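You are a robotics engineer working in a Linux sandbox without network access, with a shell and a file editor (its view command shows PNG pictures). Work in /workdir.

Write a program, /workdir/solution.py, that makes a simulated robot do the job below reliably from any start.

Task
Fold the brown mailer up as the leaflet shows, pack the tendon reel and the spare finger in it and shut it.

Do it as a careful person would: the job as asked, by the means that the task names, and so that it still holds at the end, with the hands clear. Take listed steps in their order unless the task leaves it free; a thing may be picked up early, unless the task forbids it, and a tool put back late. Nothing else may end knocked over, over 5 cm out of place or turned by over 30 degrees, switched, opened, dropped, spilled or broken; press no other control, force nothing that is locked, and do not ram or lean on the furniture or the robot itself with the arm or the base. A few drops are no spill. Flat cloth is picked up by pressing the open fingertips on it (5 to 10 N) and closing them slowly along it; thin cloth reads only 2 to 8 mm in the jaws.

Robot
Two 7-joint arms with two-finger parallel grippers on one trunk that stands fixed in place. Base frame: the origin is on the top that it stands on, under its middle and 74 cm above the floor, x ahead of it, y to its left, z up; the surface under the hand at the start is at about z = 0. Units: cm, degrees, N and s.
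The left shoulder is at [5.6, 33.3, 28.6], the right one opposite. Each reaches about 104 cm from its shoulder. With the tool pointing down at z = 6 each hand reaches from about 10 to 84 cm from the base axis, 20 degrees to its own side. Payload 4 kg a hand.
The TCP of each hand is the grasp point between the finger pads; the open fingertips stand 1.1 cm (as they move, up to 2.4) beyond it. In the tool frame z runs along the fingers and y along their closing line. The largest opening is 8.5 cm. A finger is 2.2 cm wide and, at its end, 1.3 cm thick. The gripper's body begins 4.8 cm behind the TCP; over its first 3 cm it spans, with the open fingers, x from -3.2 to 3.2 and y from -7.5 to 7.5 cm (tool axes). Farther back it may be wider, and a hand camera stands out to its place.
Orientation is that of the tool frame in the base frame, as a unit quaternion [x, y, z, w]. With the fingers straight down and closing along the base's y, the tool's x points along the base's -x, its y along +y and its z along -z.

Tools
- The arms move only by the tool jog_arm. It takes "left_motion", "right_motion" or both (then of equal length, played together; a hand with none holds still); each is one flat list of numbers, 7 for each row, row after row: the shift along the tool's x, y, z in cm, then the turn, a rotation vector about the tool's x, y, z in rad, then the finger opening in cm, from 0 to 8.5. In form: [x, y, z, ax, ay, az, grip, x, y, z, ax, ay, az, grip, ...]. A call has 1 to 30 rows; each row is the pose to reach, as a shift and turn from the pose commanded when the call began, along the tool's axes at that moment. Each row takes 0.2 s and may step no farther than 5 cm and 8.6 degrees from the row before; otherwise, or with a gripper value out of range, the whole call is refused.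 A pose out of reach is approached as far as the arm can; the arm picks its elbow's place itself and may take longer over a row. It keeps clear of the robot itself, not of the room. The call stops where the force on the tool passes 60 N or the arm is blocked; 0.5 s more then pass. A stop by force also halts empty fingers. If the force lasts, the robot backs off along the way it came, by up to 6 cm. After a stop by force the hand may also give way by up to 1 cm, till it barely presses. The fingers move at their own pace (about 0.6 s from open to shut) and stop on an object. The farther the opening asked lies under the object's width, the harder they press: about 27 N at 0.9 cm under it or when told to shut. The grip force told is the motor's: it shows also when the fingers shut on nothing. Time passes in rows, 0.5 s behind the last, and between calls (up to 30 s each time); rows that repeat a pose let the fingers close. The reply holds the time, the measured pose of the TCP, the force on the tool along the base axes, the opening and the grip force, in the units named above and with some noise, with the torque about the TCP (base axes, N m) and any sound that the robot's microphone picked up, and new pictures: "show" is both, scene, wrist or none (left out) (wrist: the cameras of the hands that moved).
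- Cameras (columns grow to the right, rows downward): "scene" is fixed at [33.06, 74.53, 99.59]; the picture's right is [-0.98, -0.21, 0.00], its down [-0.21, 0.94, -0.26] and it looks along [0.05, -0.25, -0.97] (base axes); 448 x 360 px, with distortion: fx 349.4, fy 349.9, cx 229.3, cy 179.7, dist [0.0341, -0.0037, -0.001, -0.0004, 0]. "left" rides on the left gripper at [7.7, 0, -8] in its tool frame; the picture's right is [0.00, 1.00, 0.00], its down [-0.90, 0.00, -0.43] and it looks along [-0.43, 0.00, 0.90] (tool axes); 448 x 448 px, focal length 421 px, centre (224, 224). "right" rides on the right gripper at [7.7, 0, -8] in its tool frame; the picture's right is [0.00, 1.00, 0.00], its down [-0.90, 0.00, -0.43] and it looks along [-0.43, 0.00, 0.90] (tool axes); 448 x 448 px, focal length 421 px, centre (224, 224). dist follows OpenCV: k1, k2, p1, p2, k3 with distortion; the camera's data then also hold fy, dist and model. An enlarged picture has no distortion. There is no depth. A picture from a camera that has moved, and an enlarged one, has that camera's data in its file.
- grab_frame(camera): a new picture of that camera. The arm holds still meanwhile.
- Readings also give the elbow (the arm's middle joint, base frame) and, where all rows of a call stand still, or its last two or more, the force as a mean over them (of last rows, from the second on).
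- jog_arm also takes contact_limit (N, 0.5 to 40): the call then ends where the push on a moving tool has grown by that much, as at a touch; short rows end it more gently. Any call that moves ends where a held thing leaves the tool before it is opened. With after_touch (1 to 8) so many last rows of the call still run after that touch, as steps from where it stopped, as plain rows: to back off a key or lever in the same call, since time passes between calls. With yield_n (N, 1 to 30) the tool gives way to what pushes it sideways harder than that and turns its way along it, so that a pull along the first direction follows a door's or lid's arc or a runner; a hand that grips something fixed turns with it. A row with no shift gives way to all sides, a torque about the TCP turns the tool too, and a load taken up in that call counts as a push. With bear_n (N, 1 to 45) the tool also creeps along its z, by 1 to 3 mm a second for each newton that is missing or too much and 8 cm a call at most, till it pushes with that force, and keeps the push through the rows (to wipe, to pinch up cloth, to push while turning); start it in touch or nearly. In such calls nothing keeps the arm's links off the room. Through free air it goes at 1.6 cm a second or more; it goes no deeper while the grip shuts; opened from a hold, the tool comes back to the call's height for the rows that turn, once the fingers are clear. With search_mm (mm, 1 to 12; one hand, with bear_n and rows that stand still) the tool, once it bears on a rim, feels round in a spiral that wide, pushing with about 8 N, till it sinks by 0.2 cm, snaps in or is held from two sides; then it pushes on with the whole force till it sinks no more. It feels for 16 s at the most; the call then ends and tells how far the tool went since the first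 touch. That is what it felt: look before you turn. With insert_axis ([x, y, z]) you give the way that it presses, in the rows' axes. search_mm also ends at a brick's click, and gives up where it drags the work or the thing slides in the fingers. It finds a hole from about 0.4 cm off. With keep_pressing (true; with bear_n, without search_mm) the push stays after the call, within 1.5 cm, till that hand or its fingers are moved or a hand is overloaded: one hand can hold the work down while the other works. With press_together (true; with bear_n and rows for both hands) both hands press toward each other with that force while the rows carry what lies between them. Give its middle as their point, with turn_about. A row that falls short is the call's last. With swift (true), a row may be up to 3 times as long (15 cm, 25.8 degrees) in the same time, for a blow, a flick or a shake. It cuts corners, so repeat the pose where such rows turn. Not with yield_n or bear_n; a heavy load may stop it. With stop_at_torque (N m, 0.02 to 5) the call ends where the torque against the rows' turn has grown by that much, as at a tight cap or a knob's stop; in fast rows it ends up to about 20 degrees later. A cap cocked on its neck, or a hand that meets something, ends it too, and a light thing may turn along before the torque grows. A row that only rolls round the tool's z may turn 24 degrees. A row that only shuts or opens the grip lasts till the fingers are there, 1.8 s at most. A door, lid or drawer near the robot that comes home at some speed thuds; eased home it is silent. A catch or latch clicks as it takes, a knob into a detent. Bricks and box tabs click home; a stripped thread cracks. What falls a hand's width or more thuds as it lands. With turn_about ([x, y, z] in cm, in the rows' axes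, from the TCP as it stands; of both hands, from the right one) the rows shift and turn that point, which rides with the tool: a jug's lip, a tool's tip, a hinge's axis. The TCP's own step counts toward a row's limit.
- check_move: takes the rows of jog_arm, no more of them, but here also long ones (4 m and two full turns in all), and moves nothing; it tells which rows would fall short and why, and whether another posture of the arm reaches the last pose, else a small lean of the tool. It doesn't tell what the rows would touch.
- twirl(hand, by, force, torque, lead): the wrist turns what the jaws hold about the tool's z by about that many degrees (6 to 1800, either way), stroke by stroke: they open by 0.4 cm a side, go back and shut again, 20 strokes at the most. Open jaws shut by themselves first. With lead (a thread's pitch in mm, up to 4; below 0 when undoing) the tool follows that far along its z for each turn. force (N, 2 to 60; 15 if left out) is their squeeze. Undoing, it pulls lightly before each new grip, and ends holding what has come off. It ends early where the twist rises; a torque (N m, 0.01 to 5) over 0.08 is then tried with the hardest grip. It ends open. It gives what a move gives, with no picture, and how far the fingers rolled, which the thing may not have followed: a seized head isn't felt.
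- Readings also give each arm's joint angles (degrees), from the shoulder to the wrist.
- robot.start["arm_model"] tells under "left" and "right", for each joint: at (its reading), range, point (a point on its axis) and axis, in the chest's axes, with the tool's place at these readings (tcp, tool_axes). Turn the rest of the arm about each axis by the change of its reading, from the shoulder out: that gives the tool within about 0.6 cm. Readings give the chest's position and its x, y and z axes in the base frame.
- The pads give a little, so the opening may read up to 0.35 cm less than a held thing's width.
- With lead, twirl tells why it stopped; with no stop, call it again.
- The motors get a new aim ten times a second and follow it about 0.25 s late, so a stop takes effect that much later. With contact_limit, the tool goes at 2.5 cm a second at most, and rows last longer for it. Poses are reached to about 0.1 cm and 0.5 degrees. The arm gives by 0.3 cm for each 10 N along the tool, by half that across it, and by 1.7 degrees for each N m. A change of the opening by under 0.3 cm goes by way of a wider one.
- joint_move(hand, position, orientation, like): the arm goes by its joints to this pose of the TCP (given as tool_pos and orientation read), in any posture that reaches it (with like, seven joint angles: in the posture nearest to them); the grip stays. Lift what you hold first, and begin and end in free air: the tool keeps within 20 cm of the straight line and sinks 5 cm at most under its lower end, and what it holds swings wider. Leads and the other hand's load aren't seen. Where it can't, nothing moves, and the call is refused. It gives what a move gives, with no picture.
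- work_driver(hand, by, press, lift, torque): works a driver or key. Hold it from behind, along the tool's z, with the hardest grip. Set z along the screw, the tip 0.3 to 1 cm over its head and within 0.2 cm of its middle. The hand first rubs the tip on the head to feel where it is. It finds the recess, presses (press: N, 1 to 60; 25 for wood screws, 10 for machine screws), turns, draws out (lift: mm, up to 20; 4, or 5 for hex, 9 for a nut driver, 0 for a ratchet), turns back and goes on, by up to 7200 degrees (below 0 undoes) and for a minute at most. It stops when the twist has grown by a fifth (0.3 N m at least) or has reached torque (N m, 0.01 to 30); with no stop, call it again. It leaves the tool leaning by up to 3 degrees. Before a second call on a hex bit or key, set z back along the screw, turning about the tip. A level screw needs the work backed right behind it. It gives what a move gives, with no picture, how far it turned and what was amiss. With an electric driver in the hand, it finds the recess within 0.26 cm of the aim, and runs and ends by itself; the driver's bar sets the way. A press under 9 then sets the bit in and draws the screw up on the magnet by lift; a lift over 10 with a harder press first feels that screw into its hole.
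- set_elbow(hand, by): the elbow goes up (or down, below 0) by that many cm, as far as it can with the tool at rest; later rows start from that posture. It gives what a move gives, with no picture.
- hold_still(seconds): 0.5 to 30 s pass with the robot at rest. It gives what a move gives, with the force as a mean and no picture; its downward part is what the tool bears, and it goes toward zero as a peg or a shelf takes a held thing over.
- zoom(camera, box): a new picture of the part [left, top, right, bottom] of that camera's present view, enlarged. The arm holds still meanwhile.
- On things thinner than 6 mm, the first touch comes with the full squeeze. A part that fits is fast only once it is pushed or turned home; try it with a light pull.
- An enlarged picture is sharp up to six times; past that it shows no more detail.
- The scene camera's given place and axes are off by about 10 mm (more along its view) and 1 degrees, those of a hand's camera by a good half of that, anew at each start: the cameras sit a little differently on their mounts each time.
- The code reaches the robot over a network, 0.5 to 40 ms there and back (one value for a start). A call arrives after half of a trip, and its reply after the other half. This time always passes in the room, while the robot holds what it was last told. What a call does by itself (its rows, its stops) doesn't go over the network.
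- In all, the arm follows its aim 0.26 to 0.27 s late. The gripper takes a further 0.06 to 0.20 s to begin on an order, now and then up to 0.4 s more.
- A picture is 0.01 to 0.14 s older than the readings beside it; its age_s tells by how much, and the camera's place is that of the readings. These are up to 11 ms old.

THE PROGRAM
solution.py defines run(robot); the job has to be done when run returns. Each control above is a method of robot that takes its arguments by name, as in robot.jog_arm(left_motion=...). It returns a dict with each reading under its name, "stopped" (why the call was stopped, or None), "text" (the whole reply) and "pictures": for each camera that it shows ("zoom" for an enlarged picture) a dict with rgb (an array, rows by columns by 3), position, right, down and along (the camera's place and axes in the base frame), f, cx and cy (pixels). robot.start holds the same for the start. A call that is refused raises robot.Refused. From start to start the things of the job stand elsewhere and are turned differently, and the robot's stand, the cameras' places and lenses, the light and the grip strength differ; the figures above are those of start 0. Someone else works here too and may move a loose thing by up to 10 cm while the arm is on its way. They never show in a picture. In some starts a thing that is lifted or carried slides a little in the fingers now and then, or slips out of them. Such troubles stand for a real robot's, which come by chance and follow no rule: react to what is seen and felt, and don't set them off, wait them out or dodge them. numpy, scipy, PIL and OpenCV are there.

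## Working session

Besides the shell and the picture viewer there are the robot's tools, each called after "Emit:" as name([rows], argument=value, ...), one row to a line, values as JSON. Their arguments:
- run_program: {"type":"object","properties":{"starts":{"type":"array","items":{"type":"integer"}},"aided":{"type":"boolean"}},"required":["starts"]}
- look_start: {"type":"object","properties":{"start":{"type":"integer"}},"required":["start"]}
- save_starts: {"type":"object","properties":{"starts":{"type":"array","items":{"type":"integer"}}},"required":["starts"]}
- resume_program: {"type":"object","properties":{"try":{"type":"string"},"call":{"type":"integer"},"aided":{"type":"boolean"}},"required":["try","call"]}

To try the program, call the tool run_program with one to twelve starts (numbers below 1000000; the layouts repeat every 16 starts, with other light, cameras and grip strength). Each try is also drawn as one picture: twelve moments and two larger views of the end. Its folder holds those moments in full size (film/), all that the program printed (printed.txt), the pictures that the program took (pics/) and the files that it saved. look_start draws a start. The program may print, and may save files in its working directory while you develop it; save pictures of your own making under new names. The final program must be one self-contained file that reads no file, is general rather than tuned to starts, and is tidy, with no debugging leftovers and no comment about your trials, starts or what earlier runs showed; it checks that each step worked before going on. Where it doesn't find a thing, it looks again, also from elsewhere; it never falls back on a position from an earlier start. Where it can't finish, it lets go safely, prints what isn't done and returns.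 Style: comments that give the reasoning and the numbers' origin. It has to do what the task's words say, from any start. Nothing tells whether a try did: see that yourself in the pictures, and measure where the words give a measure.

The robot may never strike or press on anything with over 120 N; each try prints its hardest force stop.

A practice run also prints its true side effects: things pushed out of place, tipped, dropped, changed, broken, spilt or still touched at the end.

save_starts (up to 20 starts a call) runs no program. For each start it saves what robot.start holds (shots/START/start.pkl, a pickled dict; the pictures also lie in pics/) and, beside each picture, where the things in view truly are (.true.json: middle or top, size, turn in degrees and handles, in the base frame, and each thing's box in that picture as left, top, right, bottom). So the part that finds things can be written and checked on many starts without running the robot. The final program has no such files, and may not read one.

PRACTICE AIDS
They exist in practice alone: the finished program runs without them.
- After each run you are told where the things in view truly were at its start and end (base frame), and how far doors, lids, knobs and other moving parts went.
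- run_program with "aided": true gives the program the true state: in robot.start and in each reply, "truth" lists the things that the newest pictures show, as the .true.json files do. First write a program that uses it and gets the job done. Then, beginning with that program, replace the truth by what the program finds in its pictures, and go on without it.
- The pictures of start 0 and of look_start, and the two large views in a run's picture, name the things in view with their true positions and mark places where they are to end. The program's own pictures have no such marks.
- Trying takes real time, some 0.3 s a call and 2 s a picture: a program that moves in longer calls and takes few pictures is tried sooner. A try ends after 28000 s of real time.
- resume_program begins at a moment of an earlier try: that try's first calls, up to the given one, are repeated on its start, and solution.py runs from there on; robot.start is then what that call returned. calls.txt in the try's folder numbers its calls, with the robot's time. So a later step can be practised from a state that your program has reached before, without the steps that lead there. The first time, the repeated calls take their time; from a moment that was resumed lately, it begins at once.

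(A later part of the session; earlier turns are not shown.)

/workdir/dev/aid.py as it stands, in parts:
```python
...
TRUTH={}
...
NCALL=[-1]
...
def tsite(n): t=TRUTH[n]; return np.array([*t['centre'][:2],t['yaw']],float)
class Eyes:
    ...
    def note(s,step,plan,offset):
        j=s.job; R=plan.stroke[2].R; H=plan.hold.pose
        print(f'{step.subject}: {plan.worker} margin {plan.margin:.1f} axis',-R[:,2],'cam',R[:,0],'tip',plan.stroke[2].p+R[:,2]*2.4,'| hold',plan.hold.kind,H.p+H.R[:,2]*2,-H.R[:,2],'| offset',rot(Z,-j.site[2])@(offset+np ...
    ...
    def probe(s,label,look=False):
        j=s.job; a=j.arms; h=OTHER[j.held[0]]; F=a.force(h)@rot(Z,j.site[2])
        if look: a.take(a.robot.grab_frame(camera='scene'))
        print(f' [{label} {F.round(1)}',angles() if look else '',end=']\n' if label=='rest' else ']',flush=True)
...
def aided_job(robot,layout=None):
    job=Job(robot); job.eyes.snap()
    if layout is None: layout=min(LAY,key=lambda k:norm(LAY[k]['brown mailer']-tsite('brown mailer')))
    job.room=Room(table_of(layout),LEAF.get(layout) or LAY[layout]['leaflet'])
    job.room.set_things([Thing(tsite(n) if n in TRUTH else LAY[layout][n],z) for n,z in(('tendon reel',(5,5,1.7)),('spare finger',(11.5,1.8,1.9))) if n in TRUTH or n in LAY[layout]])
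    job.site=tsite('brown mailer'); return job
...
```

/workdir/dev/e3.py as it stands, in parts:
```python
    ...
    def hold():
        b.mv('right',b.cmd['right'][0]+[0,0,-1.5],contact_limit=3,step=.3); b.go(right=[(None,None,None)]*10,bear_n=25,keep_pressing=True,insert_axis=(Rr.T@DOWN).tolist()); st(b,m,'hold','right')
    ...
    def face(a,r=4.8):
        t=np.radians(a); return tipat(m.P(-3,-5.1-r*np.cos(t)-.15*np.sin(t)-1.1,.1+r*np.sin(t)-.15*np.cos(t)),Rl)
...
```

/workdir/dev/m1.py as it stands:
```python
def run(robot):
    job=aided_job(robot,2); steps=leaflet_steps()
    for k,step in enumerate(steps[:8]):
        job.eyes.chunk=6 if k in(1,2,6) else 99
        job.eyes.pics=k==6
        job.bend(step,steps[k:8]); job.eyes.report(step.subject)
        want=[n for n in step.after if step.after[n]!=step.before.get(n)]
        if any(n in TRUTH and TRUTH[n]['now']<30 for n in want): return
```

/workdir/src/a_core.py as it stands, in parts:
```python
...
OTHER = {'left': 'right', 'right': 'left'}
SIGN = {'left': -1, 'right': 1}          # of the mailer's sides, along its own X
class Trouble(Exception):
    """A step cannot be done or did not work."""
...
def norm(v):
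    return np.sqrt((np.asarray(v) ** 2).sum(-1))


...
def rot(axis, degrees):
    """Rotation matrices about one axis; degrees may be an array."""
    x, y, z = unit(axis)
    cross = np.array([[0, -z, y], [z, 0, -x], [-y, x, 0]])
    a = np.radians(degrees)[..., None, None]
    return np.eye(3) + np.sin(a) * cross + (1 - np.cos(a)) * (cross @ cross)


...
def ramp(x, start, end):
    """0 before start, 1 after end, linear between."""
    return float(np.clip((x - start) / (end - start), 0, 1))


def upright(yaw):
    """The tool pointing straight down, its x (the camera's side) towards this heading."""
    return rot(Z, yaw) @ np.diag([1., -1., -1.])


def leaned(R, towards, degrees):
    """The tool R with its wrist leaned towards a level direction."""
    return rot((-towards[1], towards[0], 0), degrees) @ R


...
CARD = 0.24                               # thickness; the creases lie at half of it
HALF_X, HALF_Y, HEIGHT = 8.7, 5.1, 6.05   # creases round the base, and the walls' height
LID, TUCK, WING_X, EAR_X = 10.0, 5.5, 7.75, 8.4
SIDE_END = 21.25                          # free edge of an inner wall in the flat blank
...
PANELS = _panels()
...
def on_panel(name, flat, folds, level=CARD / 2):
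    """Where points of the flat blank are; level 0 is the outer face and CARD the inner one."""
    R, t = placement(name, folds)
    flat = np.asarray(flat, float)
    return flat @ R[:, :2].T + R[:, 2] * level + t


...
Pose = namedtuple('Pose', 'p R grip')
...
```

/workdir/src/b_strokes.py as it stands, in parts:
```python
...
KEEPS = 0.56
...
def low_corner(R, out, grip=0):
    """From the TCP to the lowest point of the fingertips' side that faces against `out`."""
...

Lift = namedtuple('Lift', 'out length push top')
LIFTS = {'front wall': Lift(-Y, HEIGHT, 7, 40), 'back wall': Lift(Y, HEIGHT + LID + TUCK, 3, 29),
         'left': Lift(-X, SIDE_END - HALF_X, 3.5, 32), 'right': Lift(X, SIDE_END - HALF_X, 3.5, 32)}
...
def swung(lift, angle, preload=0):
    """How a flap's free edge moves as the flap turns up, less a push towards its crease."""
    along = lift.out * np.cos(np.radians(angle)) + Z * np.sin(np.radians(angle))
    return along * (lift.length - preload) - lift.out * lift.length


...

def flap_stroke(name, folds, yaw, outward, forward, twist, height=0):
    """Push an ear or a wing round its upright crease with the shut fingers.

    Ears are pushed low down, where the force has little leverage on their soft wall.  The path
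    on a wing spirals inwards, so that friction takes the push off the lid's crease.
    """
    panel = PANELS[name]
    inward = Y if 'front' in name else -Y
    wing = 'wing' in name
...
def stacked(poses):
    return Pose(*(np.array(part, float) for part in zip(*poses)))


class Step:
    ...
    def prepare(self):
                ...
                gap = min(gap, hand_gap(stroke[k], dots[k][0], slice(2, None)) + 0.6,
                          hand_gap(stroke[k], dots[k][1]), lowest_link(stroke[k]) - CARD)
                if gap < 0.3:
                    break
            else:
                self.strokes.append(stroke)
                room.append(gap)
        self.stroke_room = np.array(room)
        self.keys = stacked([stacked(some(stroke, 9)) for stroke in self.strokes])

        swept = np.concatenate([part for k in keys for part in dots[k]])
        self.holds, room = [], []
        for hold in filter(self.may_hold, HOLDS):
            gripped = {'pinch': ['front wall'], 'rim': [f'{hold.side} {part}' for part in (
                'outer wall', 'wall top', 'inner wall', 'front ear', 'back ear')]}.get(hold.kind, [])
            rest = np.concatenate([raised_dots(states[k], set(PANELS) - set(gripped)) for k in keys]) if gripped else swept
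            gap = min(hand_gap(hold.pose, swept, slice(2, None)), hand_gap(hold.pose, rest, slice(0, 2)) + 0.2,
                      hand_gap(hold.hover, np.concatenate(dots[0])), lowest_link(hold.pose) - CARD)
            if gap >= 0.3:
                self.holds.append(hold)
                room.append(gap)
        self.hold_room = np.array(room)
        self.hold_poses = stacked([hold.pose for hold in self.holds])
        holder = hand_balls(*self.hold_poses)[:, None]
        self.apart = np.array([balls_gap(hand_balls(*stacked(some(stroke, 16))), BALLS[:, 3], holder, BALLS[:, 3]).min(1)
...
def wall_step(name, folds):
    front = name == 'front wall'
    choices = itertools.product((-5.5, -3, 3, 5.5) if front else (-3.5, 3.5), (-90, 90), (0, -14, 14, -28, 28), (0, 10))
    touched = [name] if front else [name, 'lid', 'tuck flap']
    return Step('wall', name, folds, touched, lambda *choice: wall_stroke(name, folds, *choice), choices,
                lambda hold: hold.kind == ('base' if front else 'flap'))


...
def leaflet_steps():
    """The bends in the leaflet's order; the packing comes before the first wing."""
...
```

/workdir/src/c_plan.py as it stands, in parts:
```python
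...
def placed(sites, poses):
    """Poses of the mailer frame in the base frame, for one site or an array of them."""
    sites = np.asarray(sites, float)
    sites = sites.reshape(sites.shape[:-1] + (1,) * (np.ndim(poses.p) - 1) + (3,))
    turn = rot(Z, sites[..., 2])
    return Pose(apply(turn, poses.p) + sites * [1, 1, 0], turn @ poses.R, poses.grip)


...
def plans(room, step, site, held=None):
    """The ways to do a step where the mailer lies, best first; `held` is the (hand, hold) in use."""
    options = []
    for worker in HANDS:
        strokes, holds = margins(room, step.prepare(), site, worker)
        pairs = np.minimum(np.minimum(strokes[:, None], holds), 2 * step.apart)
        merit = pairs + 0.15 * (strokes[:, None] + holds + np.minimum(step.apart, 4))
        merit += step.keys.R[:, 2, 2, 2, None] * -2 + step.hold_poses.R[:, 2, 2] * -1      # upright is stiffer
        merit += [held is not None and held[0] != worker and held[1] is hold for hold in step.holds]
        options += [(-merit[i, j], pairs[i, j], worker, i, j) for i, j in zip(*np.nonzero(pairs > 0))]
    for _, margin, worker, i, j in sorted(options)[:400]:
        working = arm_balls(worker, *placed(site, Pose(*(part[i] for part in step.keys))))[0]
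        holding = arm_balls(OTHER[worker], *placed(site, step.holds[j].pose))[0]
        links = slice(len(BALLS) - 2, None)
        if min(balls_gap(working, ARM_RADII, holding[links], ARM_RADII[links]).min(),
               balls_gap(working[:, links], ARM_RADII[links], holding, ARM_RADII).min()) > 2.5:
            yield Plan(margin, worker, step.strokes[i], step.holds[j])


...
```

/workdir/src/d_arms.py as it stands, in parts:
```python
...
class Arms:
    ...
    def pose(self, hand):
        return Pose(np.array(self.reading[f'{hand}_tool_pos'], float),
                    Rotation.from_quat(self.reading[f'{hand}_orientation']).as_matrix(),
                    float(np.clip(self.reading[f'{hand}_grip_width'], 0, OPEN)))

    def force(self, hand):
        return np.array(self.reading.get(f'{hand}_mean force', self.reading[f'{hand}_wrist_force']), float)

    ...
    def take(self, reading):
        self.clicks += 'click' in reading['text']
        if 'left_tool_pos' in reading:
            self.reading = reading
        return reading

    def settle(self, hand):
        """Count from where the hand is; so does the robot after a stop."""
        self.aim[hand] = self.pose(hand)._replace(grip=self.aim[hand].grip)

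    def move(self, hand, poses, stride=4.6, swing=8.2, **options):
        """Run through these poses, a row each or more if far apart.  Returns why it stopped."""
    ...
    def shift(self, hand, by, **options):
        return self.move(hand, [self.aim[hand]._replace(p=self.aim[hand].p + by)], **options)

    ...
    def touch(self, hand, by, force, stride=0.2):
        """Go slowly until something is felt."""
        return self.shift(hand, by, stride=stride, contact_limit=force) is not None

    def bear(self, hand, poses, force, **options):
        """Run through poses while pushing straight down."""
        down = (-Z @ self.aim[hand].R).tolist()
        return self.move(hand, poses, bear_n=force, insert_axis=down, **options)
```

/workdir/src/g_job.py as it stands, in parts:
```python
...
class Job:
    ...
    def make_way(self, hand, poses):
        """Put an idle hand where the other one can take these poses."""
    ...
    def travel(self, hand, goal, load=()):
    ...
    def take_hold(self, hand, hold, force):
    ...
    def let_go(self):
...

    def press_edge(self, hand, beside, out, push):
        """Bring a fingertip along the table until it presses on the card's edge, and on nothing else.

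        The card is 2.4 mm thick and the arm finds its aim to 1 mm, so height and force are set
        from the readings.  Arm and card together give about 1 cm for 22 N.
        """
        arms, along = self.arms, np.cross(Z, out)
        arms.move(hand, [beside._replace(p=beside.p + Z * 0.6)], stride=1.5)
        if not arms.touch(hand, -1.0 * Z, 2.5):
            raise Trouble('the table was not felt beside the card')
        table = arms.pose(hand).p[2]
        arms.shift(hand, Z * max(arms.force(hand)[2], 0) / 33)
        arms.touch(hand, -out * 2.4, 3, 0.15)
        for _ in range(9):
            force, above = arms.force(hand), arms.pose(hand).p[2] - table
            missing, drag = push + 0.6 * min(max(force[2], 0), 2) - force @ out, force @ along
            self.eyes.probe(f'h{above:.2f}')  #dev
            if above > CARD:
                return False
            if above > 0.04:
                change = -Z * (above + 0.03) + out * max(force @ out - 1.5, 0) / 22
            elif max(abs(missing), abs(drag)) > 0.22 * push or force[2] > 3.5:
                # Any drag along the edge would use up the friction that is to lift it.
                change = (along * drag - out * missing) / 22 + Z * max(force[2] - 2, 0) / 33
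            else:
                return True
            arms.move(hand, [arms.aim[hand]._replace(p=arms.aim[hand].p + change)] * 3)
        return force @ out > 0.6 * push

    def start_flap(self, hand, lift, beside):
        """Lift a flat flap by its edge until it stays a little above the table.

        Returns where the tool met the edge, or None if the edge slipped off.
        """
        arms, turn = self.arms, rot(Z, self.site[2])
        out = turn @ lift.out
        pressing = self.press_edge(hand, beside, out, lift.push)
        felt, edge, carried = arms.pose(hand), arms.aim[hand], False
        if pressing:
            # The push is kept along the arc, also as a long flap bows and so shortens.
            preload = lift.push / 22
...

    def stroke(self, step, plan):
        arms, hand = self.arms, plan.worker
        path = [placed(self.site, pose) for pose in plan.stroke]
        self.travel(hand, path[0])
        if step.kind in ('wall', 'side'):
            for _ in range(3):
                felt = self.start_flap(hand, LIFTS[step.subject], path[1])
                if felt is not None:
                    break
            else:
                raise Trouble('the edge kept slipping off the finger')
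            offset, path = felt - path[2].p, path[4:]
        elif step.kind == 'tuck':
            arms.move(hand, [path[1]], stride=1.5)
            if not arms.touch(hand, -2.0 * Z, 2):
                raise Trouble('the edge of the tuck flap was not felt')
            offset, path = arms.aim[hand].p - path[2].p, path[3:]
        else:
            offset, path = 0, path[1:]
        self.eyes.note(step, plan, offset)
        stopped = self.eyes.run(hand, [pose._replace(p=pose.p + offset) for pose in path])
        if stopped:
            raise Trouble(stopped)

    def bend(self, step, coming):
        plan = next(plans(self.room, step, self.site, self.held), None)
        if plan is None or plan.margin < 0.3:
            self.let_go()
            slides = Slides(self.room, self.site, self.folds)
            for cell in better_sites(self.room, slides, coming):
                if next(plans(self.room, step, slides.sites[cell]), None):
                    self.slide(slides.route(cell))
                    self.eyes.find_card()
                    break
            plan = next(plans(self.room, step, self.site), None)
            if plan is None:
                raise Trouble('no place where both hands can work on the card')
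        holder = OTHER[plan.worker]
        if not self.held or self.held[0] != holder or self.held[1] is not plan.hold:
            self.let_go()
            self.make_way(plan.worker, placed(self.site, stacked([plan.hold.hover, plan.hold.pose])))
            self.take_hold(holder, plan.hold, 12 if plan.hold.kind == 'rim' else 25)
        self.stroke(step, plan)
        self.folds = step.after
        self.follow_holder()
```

```bash
cd /workdir && cat > dev/m5.py <<'EOF'
def run(robot):
    job=aided_job(robot,2); step=leaflet_steps()[0]; arms=job.arms
    plan=next(plans(job.room,step,job.site)); hand=plan.worker
    job.make_way(hand,placed(job.site,stacked([plan.hold.hover,plan.hold.pose]))); job.take_hold(OTHER[hand],plan.hold,25)
    path=[placed(job.site,p) for p in plan.stroke]; job.travel(hand,path[0])
    lift=LIFTS['front wall']; turn=rot(Z,job.site[2]); out=turn@lift.out
    job.eyes.probe=lambda *a:None
    def look():
        arms.take(robot.grab_frame(camera='scene')); 
        if TRUTH.get('front wall',{}).get('at')!=arms.reading.get('t'): arms.take(robot.grab_frame(camera=hand))
        return TRUTH['front wall']['now']
    for push,rows in ((7,4),(11,4),(15,4),(11,2),(11,10),(11,4)):
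        n0=NCALL[0]; ok=job.press_edge(hand,path[1],out,push); f0=arms.force(hand)@turn; p0=arms.pose(hand).p; edge=arms.aim[hand]; pre=push/22
        arc=[edge._replace(p=edge.p+out*pre+turn@swung(lift,a,pre)) for a in 12*(np.arange(1,rows+1)/rows)**1.4]
        arms.move(hand,arc+arc[-1:]*2); f1=arms.force(hand)@turn; p1=arms.pose(hand).p; a1=look()
        arms.take(robot.hold_still(seconds=2)); f2=arms.force(hand)@turn; a2=look()
        print(push,rows,ok,NCALL[0]-n0,'F',f0.round(1),f1.round(1),f2.round(1),'moved',(p1-p0)@turn,'edge rose %.2f %.2f'%(6.05*np.sin(np.radians(a1)),6.05*np.sin(np.radians(a2))),flush=True)
        arms.shift(hand,out*2); arms.move(hand,[path[0]]); arms.settle(hand)
    job.let_go()
EOF
./build dev/m5.py
```

```text
(no output)
```

Emit:
run_program(starts=[2], aided=true)

```text
start 2: the program ran to its end; ended at 143 s after 127 calls; force stops 0; side effects: none; picture: runs/029_start2/film.png
truly, at the start (base frame, cm): brown mailer middle [27.5, 43.4, 0.1], turned -108.0 degrees; tendon reel middle [49.2, 59.3, 0.9], turned 172.0 degrees; brown mailer inside top [27.9, 43.3, 0.3], turned -108.0 degrees; spare finger middle [38.3, 64.7, 1.0], turned -44.0 degrees; brown mailer back wall middle [35.3, 40.9, 0.1], turned to -0.0 degrees (shut 90.0, open 0.0); leaflet middle [57.6, 15.3, 13.3], turned -138.0 degrees; brown mailer left back ear middle [38.4, 51.0, 0.1], turned to 0.0 degrees (shut 90.0, open 0.0); brown mailer lid middle [42.9, 38.4, 0.1], turned to -0.0 degrees (shut 90.0, open 0.0); brown mailer left lid wing middle [46.0, 47.8, 0.1], turned to 0.0 degrees (shut 90.0, open 0.0); brown mailer left outer wall middle [31.2, 54.6, 0.1], turned to -0.0 degrees (shut 90.0, open 0.0); brown mailer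 left wall top middle [32.2, 57.7, 0.1], turned to -0.0 degrees (shut 90.0, open 0.0); brown mailer tuck flap middle [50.2, 36.0, 0.1], turned to -0.0 degrees (shut 90.0, open 0.0); brown mailer right back ear middle [31.8, 30.8, 0.1], turned to 0.0 degrees (shut 90.0, open 0.0); brown mailer right lid wing middle [39.8, 28.9, 0.1], turned to 0.0 degrees (shut 90.0, open 0.0); brown mailer left inner wall middle [33.2, 60.8, 0.1], turned to -0.0 degrees (shut 90.0, open 0.0); brown mailer front wall middle [19.8, 45.9, 0.1], turned to 0.0 degrees (shut 90.0, open 0.0)
truly, at the end (base frame, cm): brown mailer middle [28.7, 43.7, 0.1], turned -114.0 degrees; tendon reel middle [49.2, 59.3, 0.9], turned 172.0 degrees; brown mailer inside top [29.1, 43.5, 0.3], turned -114.0 degrees; spare finger middle [38.5, 64.7, 1.0], turned -38.0 degrees; brown mailer back wall middle [36.2, 40.4, 0.1], turned to 0.0 degrees (shut 90.0, open 0.0); brown mailer right back ear middle [31.7, 30.7, 0.1], turned to 0.1 degrees (shut 90.0, open 0.0); brown mailer front wall middle [21.3, 47.0, 0.1], turned to -0.0 degrees (shut 90.0, open 0.0); brown mailer right outer wall middle [24.0, 32.9, 0.1], turned to 0.0 degrees (shut 90.0, open 0.0); brown mailer left front ear middle [25.7, 56.7, 0.1], turned to 0.1 degrees (shut 90.0, open 0.0); brown mailer lid middle [43.5, 37.2, 0.1], turned to 0.0 degrees (shut 90.0, open 0.0); brown mailer right wall top middle [22.7, 29.9, 0.1], turned to -0.0 degrees (shut 90.0, open 0.0); brown mailer right lid wing middle [39.6, 28.1, 0.1], turned to 0.0 degrees (shut 90.0, open 0.0); brown mailer right inner wall middle [21.4, 27.0, 0.1], turned to -0.0 degrees (shut 90.0, open 0.0); brown mailer right front ear middle [17.1, 37.2, 0.1], turned to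 0.0 degrees (shut 90.0, open 0.0); brown mailer left back ear middle [40.3, 50.3, 0.1], turned to 0.0 degrees (shut 90.0, open 0.0); brown mailer left outer wall middle [33.4, 54.5, 0.1], turned to 0.3 degrees (shut 90.0, open 0.0)
truly, parts that move: brown mailer back wall turns from 90 (shut) to 0 (open) degrees: -0 at the start, -0 to -0 on the way, 0 at the end; brown mailer left back ear turns from 90 (shut) to 0 (open) degrees: 0 at the start, 0 to 0 on the way, 0 at the end; brown mailer lid turns from 90 (shut) to 0 (open) degrees: -0 at the start, -0 to -0 on the way, 0 at the end; brown mailer left lid wing turns from 90 (shut) to 0 (open) degrees: 0 at the start, 0 to 0 on the way, -0 at the end; brown mailer left outer wall turns from 90 (shut) to 0 (open) degrees: -0 at the start, -0 to 0.5 on the way, 0.3 at the end; brown mailer left wall top turns from 90 (shut) to 0 (open) degrees: -0 at the start, -0 to -0 on the way, -0 at the end; brown mailer tuck flap turns from 90 (shut) to 0 (open) degrees: -0 at the start, -0 to -0 on the way, -0 at the end; brown mailer right back ear turns from 90 (shut) to 0 (open) degrees: 0 at the start, 0 to 0.1 on the way, 0.1 at the end
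7 4 True 15 F [-0.3 -6.7  0.7] [-0.2 -0.5 -0.1] [-0.1 -0.1  0.2] moved [0.04 0.29 1.26] edge rose -0.00 -0.00
11 4 True 12 F [-2.3 -9.8  0.2] [-0.9 -5.2 -1. ] [-1.1 -5.5 -1. ] moved [0.03 0.39 1.13] edge rose 1.04 1.04
15 4 False 19 F [ 1.7 -0.7 19.3] [-0.3  0.  -0. ] [ 0.1  0.  -0. ] moved [0.1  0.03 0.43] edge rose -0.00 -0.00
11 2 False 19 F [ 0.8 -1.8 14.1] [0.4 0.  0.2] [-0.1 -0.   0.1] moved [0.02 0.02 0.58] edge rose -0.00 -0.00
11 10 False 19 F [ 1.  -2.  16.5] [-0.   0.   0.1] [-0.   0.1  0. ] moved [-0.06  0.13  0.7 ] edge rose -0.00 -0.00
11 4 False 19 F [-0.4 -3.6  6.2] [0.2 0.1 0.3] [ 0.2 -0.1  0. ] moved [-0.12  0.17  0.88] edge rose -0.00 -0.00
   stop: stopped in row 6 (right hand): the held thing left the tool; the commanded pose is now the measured one
```

```bash
cd /workdir && cat > dev/m5.py <<'EOF'
def run(robot):
    job=aided_job(robot,2); step=leaflet_steps()[0]; arms=job.arms
    plan=next(plans(job.room,step,job.site)); hand=plan.worker
    job.make_way(hand,placed(job.site,stacked([plan.hold.hover,plan.hold.pose]))); job.take_hold(OTHER[hand],plan.hold,36)
    path=[placed(job.site,p._replace(p=p.p+X*2.2)) for p in plan.stroke]; job.travel(hand,path[0])
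    lift=LIFTS['front wall']; turn=rot(Z,job.site[2]); out=turn@lift.out; along=np.cross(Z,out)
    def look():
        arms.take(robot.grab_frame(camera='scene')); 
        if TRUTH.get('front wall',{}).get('at')!=arms.reading.get('t'): arms.take(robot.grab_frame(camera=hand))
        return TRUTH['front wall']['now']
    def bear(poses,f): return arms.move(hand,poses,bear_n=f,insert_axis=(-out@arms.aim[hand].R).tolist())
    for push,down,mode in ((8,0.1,'bear'),(8,0.1,'open'),(6,.1,'bear'),(10,.1,'bear'),(8,.2,'bear'),(8,.03,'bear'),(12,.15,'bear')):
        n0=NCALL[0]; beside=path[1]
        arms.move(hand,[beside._replace(p=beside.p+Z*.6)],stride=1.5); arms.touch(hand,-Z,2.5); table=arms.pose(hand).p[2]
        arms.shift(hand,Z*(max(arms.force(hand)[2],0)/33-down))
        log=[]
        arms.shift(hand,-out*1.0,stride=.4); log.append((arms.force(hand)@turn).round(1))
        f=arms.force(hand); fric=.6*max(f[2],0)
        bear([arms.aim[hand]]*12,push+fric*0); log.append((arms.force(hand)@turn).round(1))
        f0=arms.force(hand)@turn; p0=arms.pose(hand).p; edge=arms.aim[hand]; pre=push/22; rows=6
        arc=[edge._replace(p=edge.p+out*pre+turn@swung(lift,a,pre)) for a in 12*(np.arange(1,rows+1)/rows)**1.4]
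        if mode=='bear': bear(arc+arc[-1:]*2,push)
        else: arms.move(hand,arc+arc[-1:]*2)
        f1=arms.force(hand)@turn; p1=arms.pose(hand).p; a1=look()
        print(push,down,mode,'F',*log,f1.round(1),'h %.2f'%(p0[2]-table),'at',(p0-path[2].p)@turn,'moved',(p1-p0)@turn,'edge rose %.2f'%(6.05*np.sin(np.radians(a1))),tsite('brown mailer'),flush=True)
        if push==8 and mode=='bear' and down==.1: print(arms.reading.keys())
        arms.shift(hand,out*2); arms.move(hand,[path[0]]); arms.settle(hand)
    job.let_go()
EOF
./build dev/m5.py
```

```text
(no output)
```

Emit:
run_program(starts=[2], aided=true)

```text
start 2: the program ran to its end; ended at 102 s after 83 calls; force stops 0; side effects: none; picture: runs/030_start2/film.png
truly, at the start (base frame, cm): brown mailer middle [27.5, 43.4, 0.1], turned -108.0 degrees; tendon reel middle [49.2, 59.3, 0.9], turned 172.0 degrees; brown mailer inside top [27.9, 43.3, 0.3], turned -108.0 degrees; spare finger middle [38.3, 64.7, 1.0], turned -44.0 degrees; brown mailer back wall middle [35.3, 40.9, 0.1], turned to -0.0 degrees (shut 90.0, open 0.0); leaflet middle [57.6, 15.3, 13.3], turned -138.0 degrees; brown mailer left back ear middle [38.4, 51.0, 0.1], turned to 0.0 degrees (shut 90.0, open 0.0); brown mailer lid middle [42.9, 38.4, 0.1], turned to -0.0 degrees (shut 90.0, open 0.0); brown mailer left lid wing middle [46.0, 47.8, 0.1], turned to 0.0 degrees (shut 90.0, open 0.0); brown mailer left outer wall middle [31.2, 54.6, 0.1], turned to -0.0 degrees (shut 90.0, open 0.0); brown mailer left wall top middle [32.2, 57.7, 0.1], turned to -0.0 degrees (shut 90.0, open 0.0); brown mailer tuck flap middle [50.2, 36.0, 0.1], turned to -0.0 degrees (shut 90.0, open 0.0); brown mailer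 right back ear middle [31.8, 30.8, 0.1], turned to 0.0 degrees (shut 90.0, open 0.0); brown mailer right lid wing middle [39.8, 28.9, 0.1], turned to 0.0 degrees (shut 90.0, open 0.0); brown mailer left inner wall middle [33.2, 60.8, 0.1], turned to -0.0 degrees (shut 90.0, open 0.0); brown mailer front wall middle [19.8, 45.9, 0.1], turned to 0.0 degrees (shut 90.0, open 0.0)
truly, at the end (base frame, cm): brown mailer middle [27.8, 43.6, 0.1], turned -109.0 degrees; tendon reel middle [49.2, 59.3, 0.9], turned 172.0 degrees; brown mailer inside top [28.2, 43.5, 0.3], turned -109.0 degrees; spare finger middle [38.3, 64.7, 1.0], turned -44.0 degrees; brown mailer back wall middle [35.5, 41.0, 0.1], turned to 0.0 degrees (shut 90.0, open 0.0); brown mailer front wall middle [20.1, 46.3, 0.1], turned to -0.0 degrees (shut 90.0, open 0.0); brown mailer right back ear middle [31.9, 31.0, 0.1], turned to 0.1 degrees (shut 90.0, open 0.0); brown mailer right outer wall middle [24.0, 32.5, 0.1], turned to 0.0 degrees (shut 90.0, open 0.0); brown mailer left front ear middle [23.7, 56.3, 0.1], turned to -0.0 degrees (shut 90.0, open 0.0); brown mailer lid middle [43.1, 38.4, 0.1], turned to 0.1 degrees (shut 90.0, open 0.0); brown mailer right lid wing middle [39.9, 28.9, 0.1], turned to 0.1 degrees (shut 90.0, open 0.0); brown mailer right wall top middle [22.9, 29.4, 0.1], turned to -0.0 degrees (shut 90.0, open 0.0); brown mailer right front ear middle [16.8, 36.2, 0.1], turned to 0.0 degrees (shut 90.0, open 0.0); brown mailer right inner wall middle [21.8, 26.4, 0.1], turned to -0.0 degrees (shut 90.0, open 0.0); brown mailer left back ear middle [38.8, 51.1, 0.1], turned to 0.0 degrees (shut 90.0, open 0.0); brown mailer left outer wall middle [31.6, 54.8, 0.1], turned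 to 0.0 degrees (shut 90.0, open 0.0)
truly, parts that move: brown mailer back wall turns from 90 (shut) to 0 (open) degrees: -0 at the start, -0 to 0.1 on the way, 0 at the end; brown mailer left back ear turns from 90 (shut) to 0 (open) degrees: 0 at the start, 0 to 0 on the way, 0 at the end; brown mailer lid turns from 90 (shut) to 0 (open) degrees: -0 at the start, -0 to 0.1 on the way, 0.1 at the end; brown mailer left lid wing turns from 90 (shut) to 0 (open) degrees: 0 at the start, 0 to 0 on the way, -0 at the end; brown mailer left outer wall turns from 90 (shut) to 0 (open) degrees: -0 at the start, -0 to 0.1 on the way, 0 at the end; brown mailer left wall top turns from 90 (shut) to 0 (open) degrees: -0 at the start, -0 to -0 on the way, -0 at the end; brown mailer tuck flap turns from 90 (shut) to 0 (open) degrees: -0 at the start, -0 to -0 on the way, -0 at the end; brown mailer right back ear turns from 90 (shut) to 0 (open) degrees: 0 at the start, 0 to 0.1 on the way, 0.1 at the end
8 0.1 bear F [ 0.4 -1.8  3.6] [ 0.2 -5.8  3.6] [-1.2 -7.8 -0.6] h -0.04 at [-0.04  0.05 -0.03] moved [-0.06  0.14  1.09] edge rose 1.07 [  27.6   43.5 -108. ]
dict_keys(['stopped', 'text', 't', 'left_tool_pos', 'left_orientation', 'left_wrist_force', 'left_mean force', 'left_wrist_torque', 'left_grip_width', 'left_gripper_force', 'left_joint angles', 'left_elbow', 'right_tool_pos', 'right_orientation', 'right_wrist_force', 'right_mean force', 'right_still pressing with', 'right_wrist_torque', 'right_grip_width', 'right_gripper_force', 'right_joint angles', 'right_elbow', "left joints allow a turn about the tool's z of", 'chest position', 'chest axes', 'truth', 'pictures'])
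8 0.1 open F [ 0.7 -1.3  3.4] [ 0.4 -5.6  3.5] [-0.4 -7.1 -1. ] h -0.03 at [-0.19  0.09 -0.01] moved [-0.03  0.16  1.11] edge rose 1.10 [  27.7   43.5 -108. ]
6 0.1 bear F [ 1.  -2.7  5.8] [ 0.2 -3.5  6.3] [-0.8 -5.1 -0.7] h -0.05 at [-0.27  0.1  -0.  ] moved [0.05 0.11 0.94] edge rose 0.94 [  27.7   43.5 -109. ]
10 0.1 bear F [ 0.4 -1.1  2.1] [ 0.2 -6.9  3.6] [-1.6 -9.6 -0.4] h 0.00 at [-0.02  0.16 -0.01] moved [-0.05  0.17  1.04] edge rose 1.04 [  27.7   43.5 -109. ]
8 0.2 bear F [ 1.1 -4.8  9.2] [-0.1 -5.5  9.6] [-0.1 -7.4 -0.5] h -0.03 at [-0.07 -0.06 -0.02] moved [-0.02  0.31  0.83] edge rose 0.83 [  27.7   43.5 -109. ]
8 0.03 bear F [ 0.6 -3.7  6.4] [-0.1 -4.6  6.3] [-0.1 -6.7 -0.6] h -0.03 at [-0.08  0.17 -0.02] moved [0.02 0.13 0.95] edge rose 0.92 [  27.7   43.5 -109. ]
12 0.15 bear F [-0.1 -3.1  5.8] [ 0.3 -9.   7.2] [ -1.3 -11.4   0. ] h -0.03 at [-0.1   0.24 -0.02] moved [-0.05  0.17  0.88] edge rose 0.84 [  27.8   43.5 -109. ]
   stop: stopped in row 5 (right hand): the held thing left the tool; the commanded pose is now the measured one
```

```bash
cd /workdir
python - <<'EOF'
import re
s=open('src/b_strokes.py').read()
a=s.index("Lift = namedtuple("); b=s.index("def flap_stroke(")
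new='''# A flat flap is started by friction on its free edge.  Long flaps bow under that push; `top` is
# the shape that the first lift ends in, and `rest` what the creases keep of it.
Lift = namedtuple('Lift', 'panel out reach push top rest')
LIFTS = {'front wall': Lift('front wall', -Y, HALF_Y + HEIGHT, 8, {'front wall': 40}, {'front wall': 17}),
         'back wall': Lift('tuck flap', Y, HALF_Y + HEIGHT + LID + TUCK, 4.5,
                           {'back wall': 7, 'lid': 29, 'tuck flap': 8}, {'lid': 6, 'tuck flap': 1})}
LIFTS.update({side: Lift(f'{side} inner wall', s * X, SIDE_END, 5,
                         {f'{side} outer wall': 27, f'{side} wall top': 7, f'{side} inner wall': 7},
                         {f'{side} outer wall': 8}) for side, s in SIGN.items()})
ON_PAD = 1.5                              # how far above the fingertip a raised edge is to ride


def swung(lift, folds, inward=0.):
    """From a flat flap's free edge to a point of its outer face, `inward` from that edge."""
    name, reach = lift.panel, lift.reach - inward
    while PANELS[name].crease > reach:
        name = PANELS[name].parent
    return on_panel(name, lift.out[:2] * reach, folds, 0) - lift.out * lift.reach


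def first_lift(lift, touching, folds):
    """The poses that start a flat flap: over the table beside its edge, on it, at the edge, and up."""
    beside = touching.p + lift.out * 1.3
    return [(touching._replace(p=p), folds) for p in (beside + Z * 3.5, beside, touching.p, touching.p + swung(lift, lift.top))]


def wall_stroke(name, folds, x, camera, sideways, forward):
    """Raise the front or the back wall by its free edge and overbend it.

    A fingertip pressed against the edge takes it along an arc by friction.  Once the flap is
    steep, the tip pushes its face.  The back wall is led by the far end of the lid, which bows
    meanwhile; the tip then slides down to the wall itself.
    """
    lift, front = LIFTS[name], name == 'front wall'
    R = leaned(leaned(upright(camera), X, sideways), -lift.out, forward)
    touching = Pose(lift.out * lift.reach + X * x - low_corner(R, lift.out), R, 0)
    furthest = 143 if front else 139                              # further, the ears are bent backwards
    rest = {**folds, name: KEEPS * furthest, **({} if front else {'lid': 12})}

    def at(angle, preload=0.):
        shape = {name: angle}
        if not front:
            shape['lid'] = np.interp(angle, [0, 9, 45, 70, 125], [6, 28, 33, 28, 12])
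            shape['tuck flap'] = np.interp(angle, [0, 9, 50, 70], [1, 7, 7, 0])
        steep = ramp(sum(shape.values()), 80 + forward, 95 + forward)
        inward = preload * (1 - steep) + ON_PAD * steep + (0 if front else 15 * ramp(angle, 60 + forward, furthest - 6))
        p = touching.p + swung(lift, shape, inward) + R[:, 2] * ON_PAD * (1 - steep) + Z * 0.2 * steep
        return touching._replace(p=p), {**folds, **shape}

    first, preload = (17, 0.3) if front else (0, 0.15)
    angles = np.arange(19, furthest, 7) if front else [1.5, 3, 5, 7, *np.arange(9, furthest, 5)]
    path = first_lift(lift, touching, folds) + [at(first, -1.0)] + [at(first, preload)] * 2
    path += [at(angle, preload * ramp(angle, 65, 40)) for angle in angles] + [at(furthest)] * 5
    for angle in np.arange(furthest - 8, 61 if front else 45, -8):
        pose, shape = at(angle)
        path.append((pose, shape if angle > rest[name] else rest))
    return path + [(pose._replace(p=pose.p + lift.out + Z * 5), rest)]


'''
s=s[:a]+new+s[b:]
s=s.replace("itertools.product((-5.5, -3, 3, 5.5) if front else (-3.5, 3.5)","itertools.product((-5.5, -2.6, 2.6, 5.5) if front else (-3.8, 3.8)")
s=s.replace('''                               for stroke in self.strokes])
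        return self
''','''                               for stroke in self.strokes])
        # A push that passes the holder at a distance twists the card under it; it slips near 130 N cm.
        self.twist = np.zeros_like(self.apart)
        if self.kind == 'wall':
            tips = [poses.p + poses.R[..., 2] * 2 for poses in (stacked([stroke[2] for stroke in self.strokes]), self.hold_poses)]
            self.twist = abs(tips[0][:, None, 0] - tips[1][:, 0]) * LIFTS[self.subject].push
            self.apart = np.minimum(self.apart, (105 - self.twist) / 10)
        return self
''')
open('src/b_strokes.py','w').write(s)

s=open('src/c_plan.py').read()
s=s.replace("merit = pairs + 0.15 * (strokes[:, None] + holds + np.minimum(step.apart, 4))","merit = pairs + 0.15 * (strokes[:, None] + holds + np.minimum(step.apart, 4)) - step.twist / 60")
open('src/c_plan.py','w').write(s)

s=open('src/d_arms.py').read()
s=s.replace('''    def bear(self, hand, poses, force, **options):
        """Run through poses while pushing straight down."""
        down = (-Z @ self.aim[hand].R).tolist()
        return self.move(hand, poses, bear_n=force, insert_axis=down, **options)
''','''    def bear(self, hand, poses, force, way=-Z, **options):
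        """Run through poses while the robot keeps up a push."""
        return self.move(hand, poses, bear_n=force, insert_axis=(way @ self.aim[hand].R).tolist(), **options)
''')
open('src/d_arms.py','w').write(s)

s=open('src/g_job.py').read()
a=s.index("    def press_edge("); b=s.index("    def stroke(")
new='''    def press_edge(self, hand, beside, out, push):
        """Slide a fingertip along the table until it presses on the card's edge.

        The card is 2.4 mm thick and the arm finds its aim to 1 mm, so the tip's height is set by
        force: it bears lightly on the table, where the arm gives 1 cm for 33 N.
        """
        arms = self.arms
        arms.move(hand, [beside._replace(p=beside.p + Z * 0.6)], stride=1.5)
        if not arms.touch(hand, -1.0 * Z, 2.5):
            raise Trouble('the table was not felt beside the card')
        table = arms.pose(hand).p[2]
        lightly = 0.5 * push
        arms.shift(hand, Z * (arms.force(hand)[2] - lightly) / 33)
        arms.shift(hand, -out * 0.8, stride=0.4)
        for attempt in range(6):
            force, above = arms.force(hand), arms.pose(hand).p[2] - table
            self.eyes.probe(f'h{above:.2f}')  #dev
            if above > CARD / 2:
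                return False
            # More than this, and the push might all be the table's friction.
            if 0.8 < force[2] < push and force @ out > 0.6 * force[2] + 0.3 * push and attempt:
                return True
            rise = (force[2] - lightly) / 33 - max(above, 0) * (force[2] < 0.8)
            arms.bear(hand, [arms.aim[hand]._replace(p=arms.aim[hand].p + Z * rise)] * 10, push, -out)
        return True

    def start_flap(self, hand, lift, beside):
        """Lift a flat flap by its edge until it stays a little above the table.

        Returns where the tool met the edge, or None if the edge slipped off.
        """
        arms, turn = self.arms, rot(Z, self.site[2])
        out = turn @ lift.out
        pressing = self.press_edge(hand, beside, out, lift.push)
        felt, edge, carried = arms.pose(hand), arms.aim[hand], False
        if pressing:
            give = lift.push / 22                                 # arm and card give 1 cm for 22 N
            arc = [edge._replace(p=edge.p + out * give + turn @ swung(
                       lift, {name: share * angle for name, angle in lift.top.items()}, give))
                   for share in (0.025, 0.065, 0.115, 0.17, 0.24, 0.32, 0.42, 0.55, 0.7, 0.85, 1, 1, 1)]
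            if len(lift.top) == 1:
                arms.bear(hand, arc, lift.push, -out)
            else:                                                 # a constant push would buckle a long flap
                arms.move(hand, arc)
            carried = norm(arms.force(hand)) > 0.9
            self.eyes.probe('top', True)  #dev
            arms.move(hand, [arc[9], arc[8], arc[7], arc[7]._replace(p=arc[7].p + out * (give + 2.2))])
        arms.move(hand, [beside._replace(p=felt.p + out * 1.8 + Z * 0.7)])
        arms.settle(hand)
        self.eyes.probe('rest', True)  #dev
        return felt.p if carried else None

'''
s=s[:a]+new+s[b:]
s=s.replace("12 if plan.hold.kind == 'rim' else 25","12 if plan.hold.kind == 'rim' else 36")
open('src/g_job.py','w').write(s)
EOF
sed -i 's/job.eyes.chunk=6 if k in(1,2,6) else 99/job.eyes.chunk=6 if k in(0,1,2,6) else 99/' dev/m1.py
python dev/off.py 2 4 && ./build dev/m1.py
```

```text
== layout 2 [  27.5   43.4 -108. ]
 0l2.9 1l1.3 2l1.6 3l3.0
   slide 35 to [33.5 31.4 32. ]:  4l2.2 5l2.2 6r1.5 7l2.1 8r1.9 9l2.8 10l2.8 11l1.7   (23s)
== layout 4 [ 29.5  40.4 173. ]
 0l3.0
   STUCK at back wall reachable 1146 least 0.9   (11s)
```

Emit:
run_program(starts=[2], aided=true)

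```text
start 2: the program crashed; ended at 65 s after 41 calls; force stops 0; side effects: wh mailer is still touched; wh mailer back is still touched; picture: runs/031_start2/film.png
truly, at the start (base frame, cm): brown mailer middle [27.5, 43.4, 0.1], turned -108.0 degrees; tendon reel middle [49.2, 59.3, 0.9], turned 172.0 degrees; brown mailer inside top [27.9, 43.3, 0.3], turned -108.0 degrees; spare finger middle [38.3, 64.7, 1.0], turned -44.0 degrees; brown mailer back wall middle [35.3, 40.9, 0.1], turned to -0.0 degrees (shut 90.0, open 0.0); leaflet middle [57.6, 15.3, 13.3], turned -138.0 degrees; brown mailer left back ear middle [38.4, 51.0, 0.1], turned to 0.0 degrees (shut 90.0, open 0.0); brown mailer lid middle [42.9, 38.4, 0.1], turned to -0.0 degrees (shut 90.0, open 0.0); brown mailer left lid wing middle [46.0, 47.8, 0.1], turned to 0.0 degrees (shut 90.0, open 0.0); brown mailer left outer wall middle [31.2, 54.6, 0.1], turned to -0.0 degrees (shut 90.0, open 0.0); brown mailer left wall top middle [32.2, 57.7, 0.1], turned to -0.0 degrees (shut 90.0, open 0.0); brown mailer tuck flap middle [50.2, 36.0, 0.1], turned to -0.0 degrees (shut 90.0, open 0.0); brown mailer right back ear middle [31.8, 30.8, 0.1], turned to 0.0 degrees (shut 90.0, open 0.0); brown mailer right lid wing middle [39.8, 28.9, 0.1], turned to 0.0 degrees (shut 90.0, open 0.0); brown mailer left inner wall middle [33.2, 60.8, 0.1], turned to -0.0 degrees (shut 90.0, open 0.0); brown mailer front wall middle [19.8, 45.9, 0.1], turned to 0.0 degrees (shut 90.0, open 0.0)
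truly, at the end (base frame, cm): brown mailer middle [27.6, 43.5, 0.1], turned -108.0 degrees; tendon reel middle [49.2, 59.3, 0.9], turned 172.0 degrees; brown mailer inside top [27.9, 43.4, 0.3], turned -108.0 degrees; spare finger middle [38.3, 64.7, 1.0], turned -44.0 degrees; brown mailer back wall middle [35.3, 40.9, 0.1], turned to 0.0 degrees (shut 90.0, open 0.0); brown mailer front wall middle [19.9, 46.0, 0.2], turned to 1.1 degrees (shut 90.0, open 0.0); brown mailer right back ear middle [31.8, 30.9, 0.1], turned to 0.1 degrees (shut 90.0, open 0.0); brown mailer right outer wall middle [23.9, 32.3, 0.1], turned to 0.1 degrees (shut 90.0, open 0.0); brown mailer left front ear middle [23.3, 56.1, 0.2], turned to -0.0 degrees (shut 90.0, open 0.0); brown mailer lid middle [42.9, 38.4, 0.1], turned to -0.0 degrees (shut 90.0, open 0.0); brown mailer right wall top middle [22.9, 29.2, 0.1], turned to -0.0 degrees (shut 90.0, open 0.0); brown mailer right lid wing middle [39.9, 29.0, 0.1], turned to 0.1 degrees (shut 90.0, open 0.0); brown mailer right front ear middle [16.6, 35.9, 0.2], turned to 0.0 degrees (shut 90.0, open 0.0); brown mailer left back ear middle [38.5, 51.1, 0.1], turned to 0.0 degrees (shut 90.0, open 0.0); brown mailer right inner wall middle [21.9, 26.1, 0.1], turned to -0.0 degrees (shut 90.0, open 0.0); brown mailer left outer wall middle [31.2, 54.7, 0.1], turned to 0.0 degrees (shut 90.0, open 0.0)
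truly, parts that move: brown mailer back wall turns from 90 (shut) to 0 (open) degrees: -0 at the start, -0 to 0.1 on the way, 0 at the end; brown mailer left back ear turns from 90 (shut) to 0 (open) degrees: 0 at the start, 0 to 0 on the way, 0 at the end; brown mailer lid turns from 90 (shut) to 0 (open) degrees: -0 at the start, -0 to -0 on the way, -0 at the end; brown mailer left lid wing turns from 90 (shut) to 0 (open) degrees: 0 at the start, 0 to 0 on the way, -0 at the end; brown mailer left outer wall turns from 90 (shut) to 0 (open) degrees: -0 at the start, -0 to -0 on the way, 0 at the end; brown mailer left wall top turns from 90 (shut) to 0 (open) degrees: -0 at the start, -0 to -0 on the way, -0 at the end; brown mailer tuck flap turns from 90 (shut) to 0 (open) degrees: -0 at the start, -0 to -0 on the way, -0 at the end; brown mailer right back ear turns from 90 (shut) to 0 (open) degrees: 0 at the start, 0 to 0.1 on the way, 0.1 at the end
 [h-0.04 [-0.2 -0.5  2.5] ] [h-0.02 [-0.6 -5.   3.3] ] [top [-0.   0.4  0.2] ] [rest [ 0.4  0.1 -0.3] ]
 [h-0.01 [ 0.2 -2.7  6.2] ] [h0.00 [-0.7 -4.8  3.3] ] [top [-0.2 -0.2  0.1] ] [rest [ 0.1  0.6 -0.6] ]
 [h-0.03 [-1.5 -2.4  5.4] ] [h-0.03 [-0.1 -4.8  5.9] ] [h-0.02 [-0.8 -7.8  3.7] ] [top [-0.1  0.2  0.1] fw=1] [rest [ 0.8 -0.4  0.2] fw=1]
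Traceback (most recent call last):
  File "solution.py", line 1363, in run
    job.bend(step,steps[k:8]); job.eyes.report(step.subject)
    ~~~~~~~~^^^^^^^^^^^^^^^^^
  File "solution.py", line 1280, in bend
    self.stroke(step, plan)
    ~~~~~~~~~~~^^^^^^^^^^^^
  File "solution.py", line 1248, in stroke
    raise Trouble('the edge kept slipping off the finger')
<run_path>.Trouble: the edge kept slipping off the finger
```

```bash
cd /workdir && cat > dev/m5.py <<'EOF'
def run(robot):
    job=aided_job(robot,2); step=leaflet_steps()[0]; arms=job.arms
    plan=next(plans(job.room,step,job.site)); hand=plan.worker; job.eyes.note(step,plan,0)
    job.make_way(hand,placed(job.site,stacked([plan.hold.hover,plan.hold.pose]))); job.take_hold(OTHER[hand],plan.hold,36)
    path=[placed(job.site,p) for p in plan.stroke]; job.travel(hand,path[0])
    lift=LIFTS['front wall']; turn=rot(Z,job.site[2]); out=turn@lift.out
    def look():
        arms.take(robot.grab_frame(camera=hand))
        if TRUTH.get('front wall',{}).get('at')!=arms.reading.get('t'): arms.take(robot.grab_frame(camera='scene'))
        return TRUTH['front wall']['now']
    job.press_edge(hand,path[1],out,8); p0=arms.pose(hand).p; edge=arms.aim[hand]; give=8/22; last=0
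    for a in (6,10,13,16,19,22,26,30,35,40):
        arc=[edge._replace(p=edge.p+out*give+turn@swung(lift,{'front wall':b},give)-out*.1*ramp(b,0,6)) for b in np.linspace(last,a,3)[1:]]; last=a
        arms.move(hand,arc); f=arms.force(hand)@turn; d=(arms.pose(hand).p-p0)@turn; t=look(); r=np.radians(t)
        print(a,'true',t,'F',f.round(1),'M %.1f C %.1f'%(6.05*(-f[1]*np.sin(r)-f[2]*np.cos(r)),-f[1]*np.cos(r)+f[2]*np.sin(r)),'moved',d,'edge',swung(lift,{'front wall':t}))
    arms.shift(hand,out*2)
    job.let_go()
EOF
./build dev/m5.py
```

```text
(no output)
```

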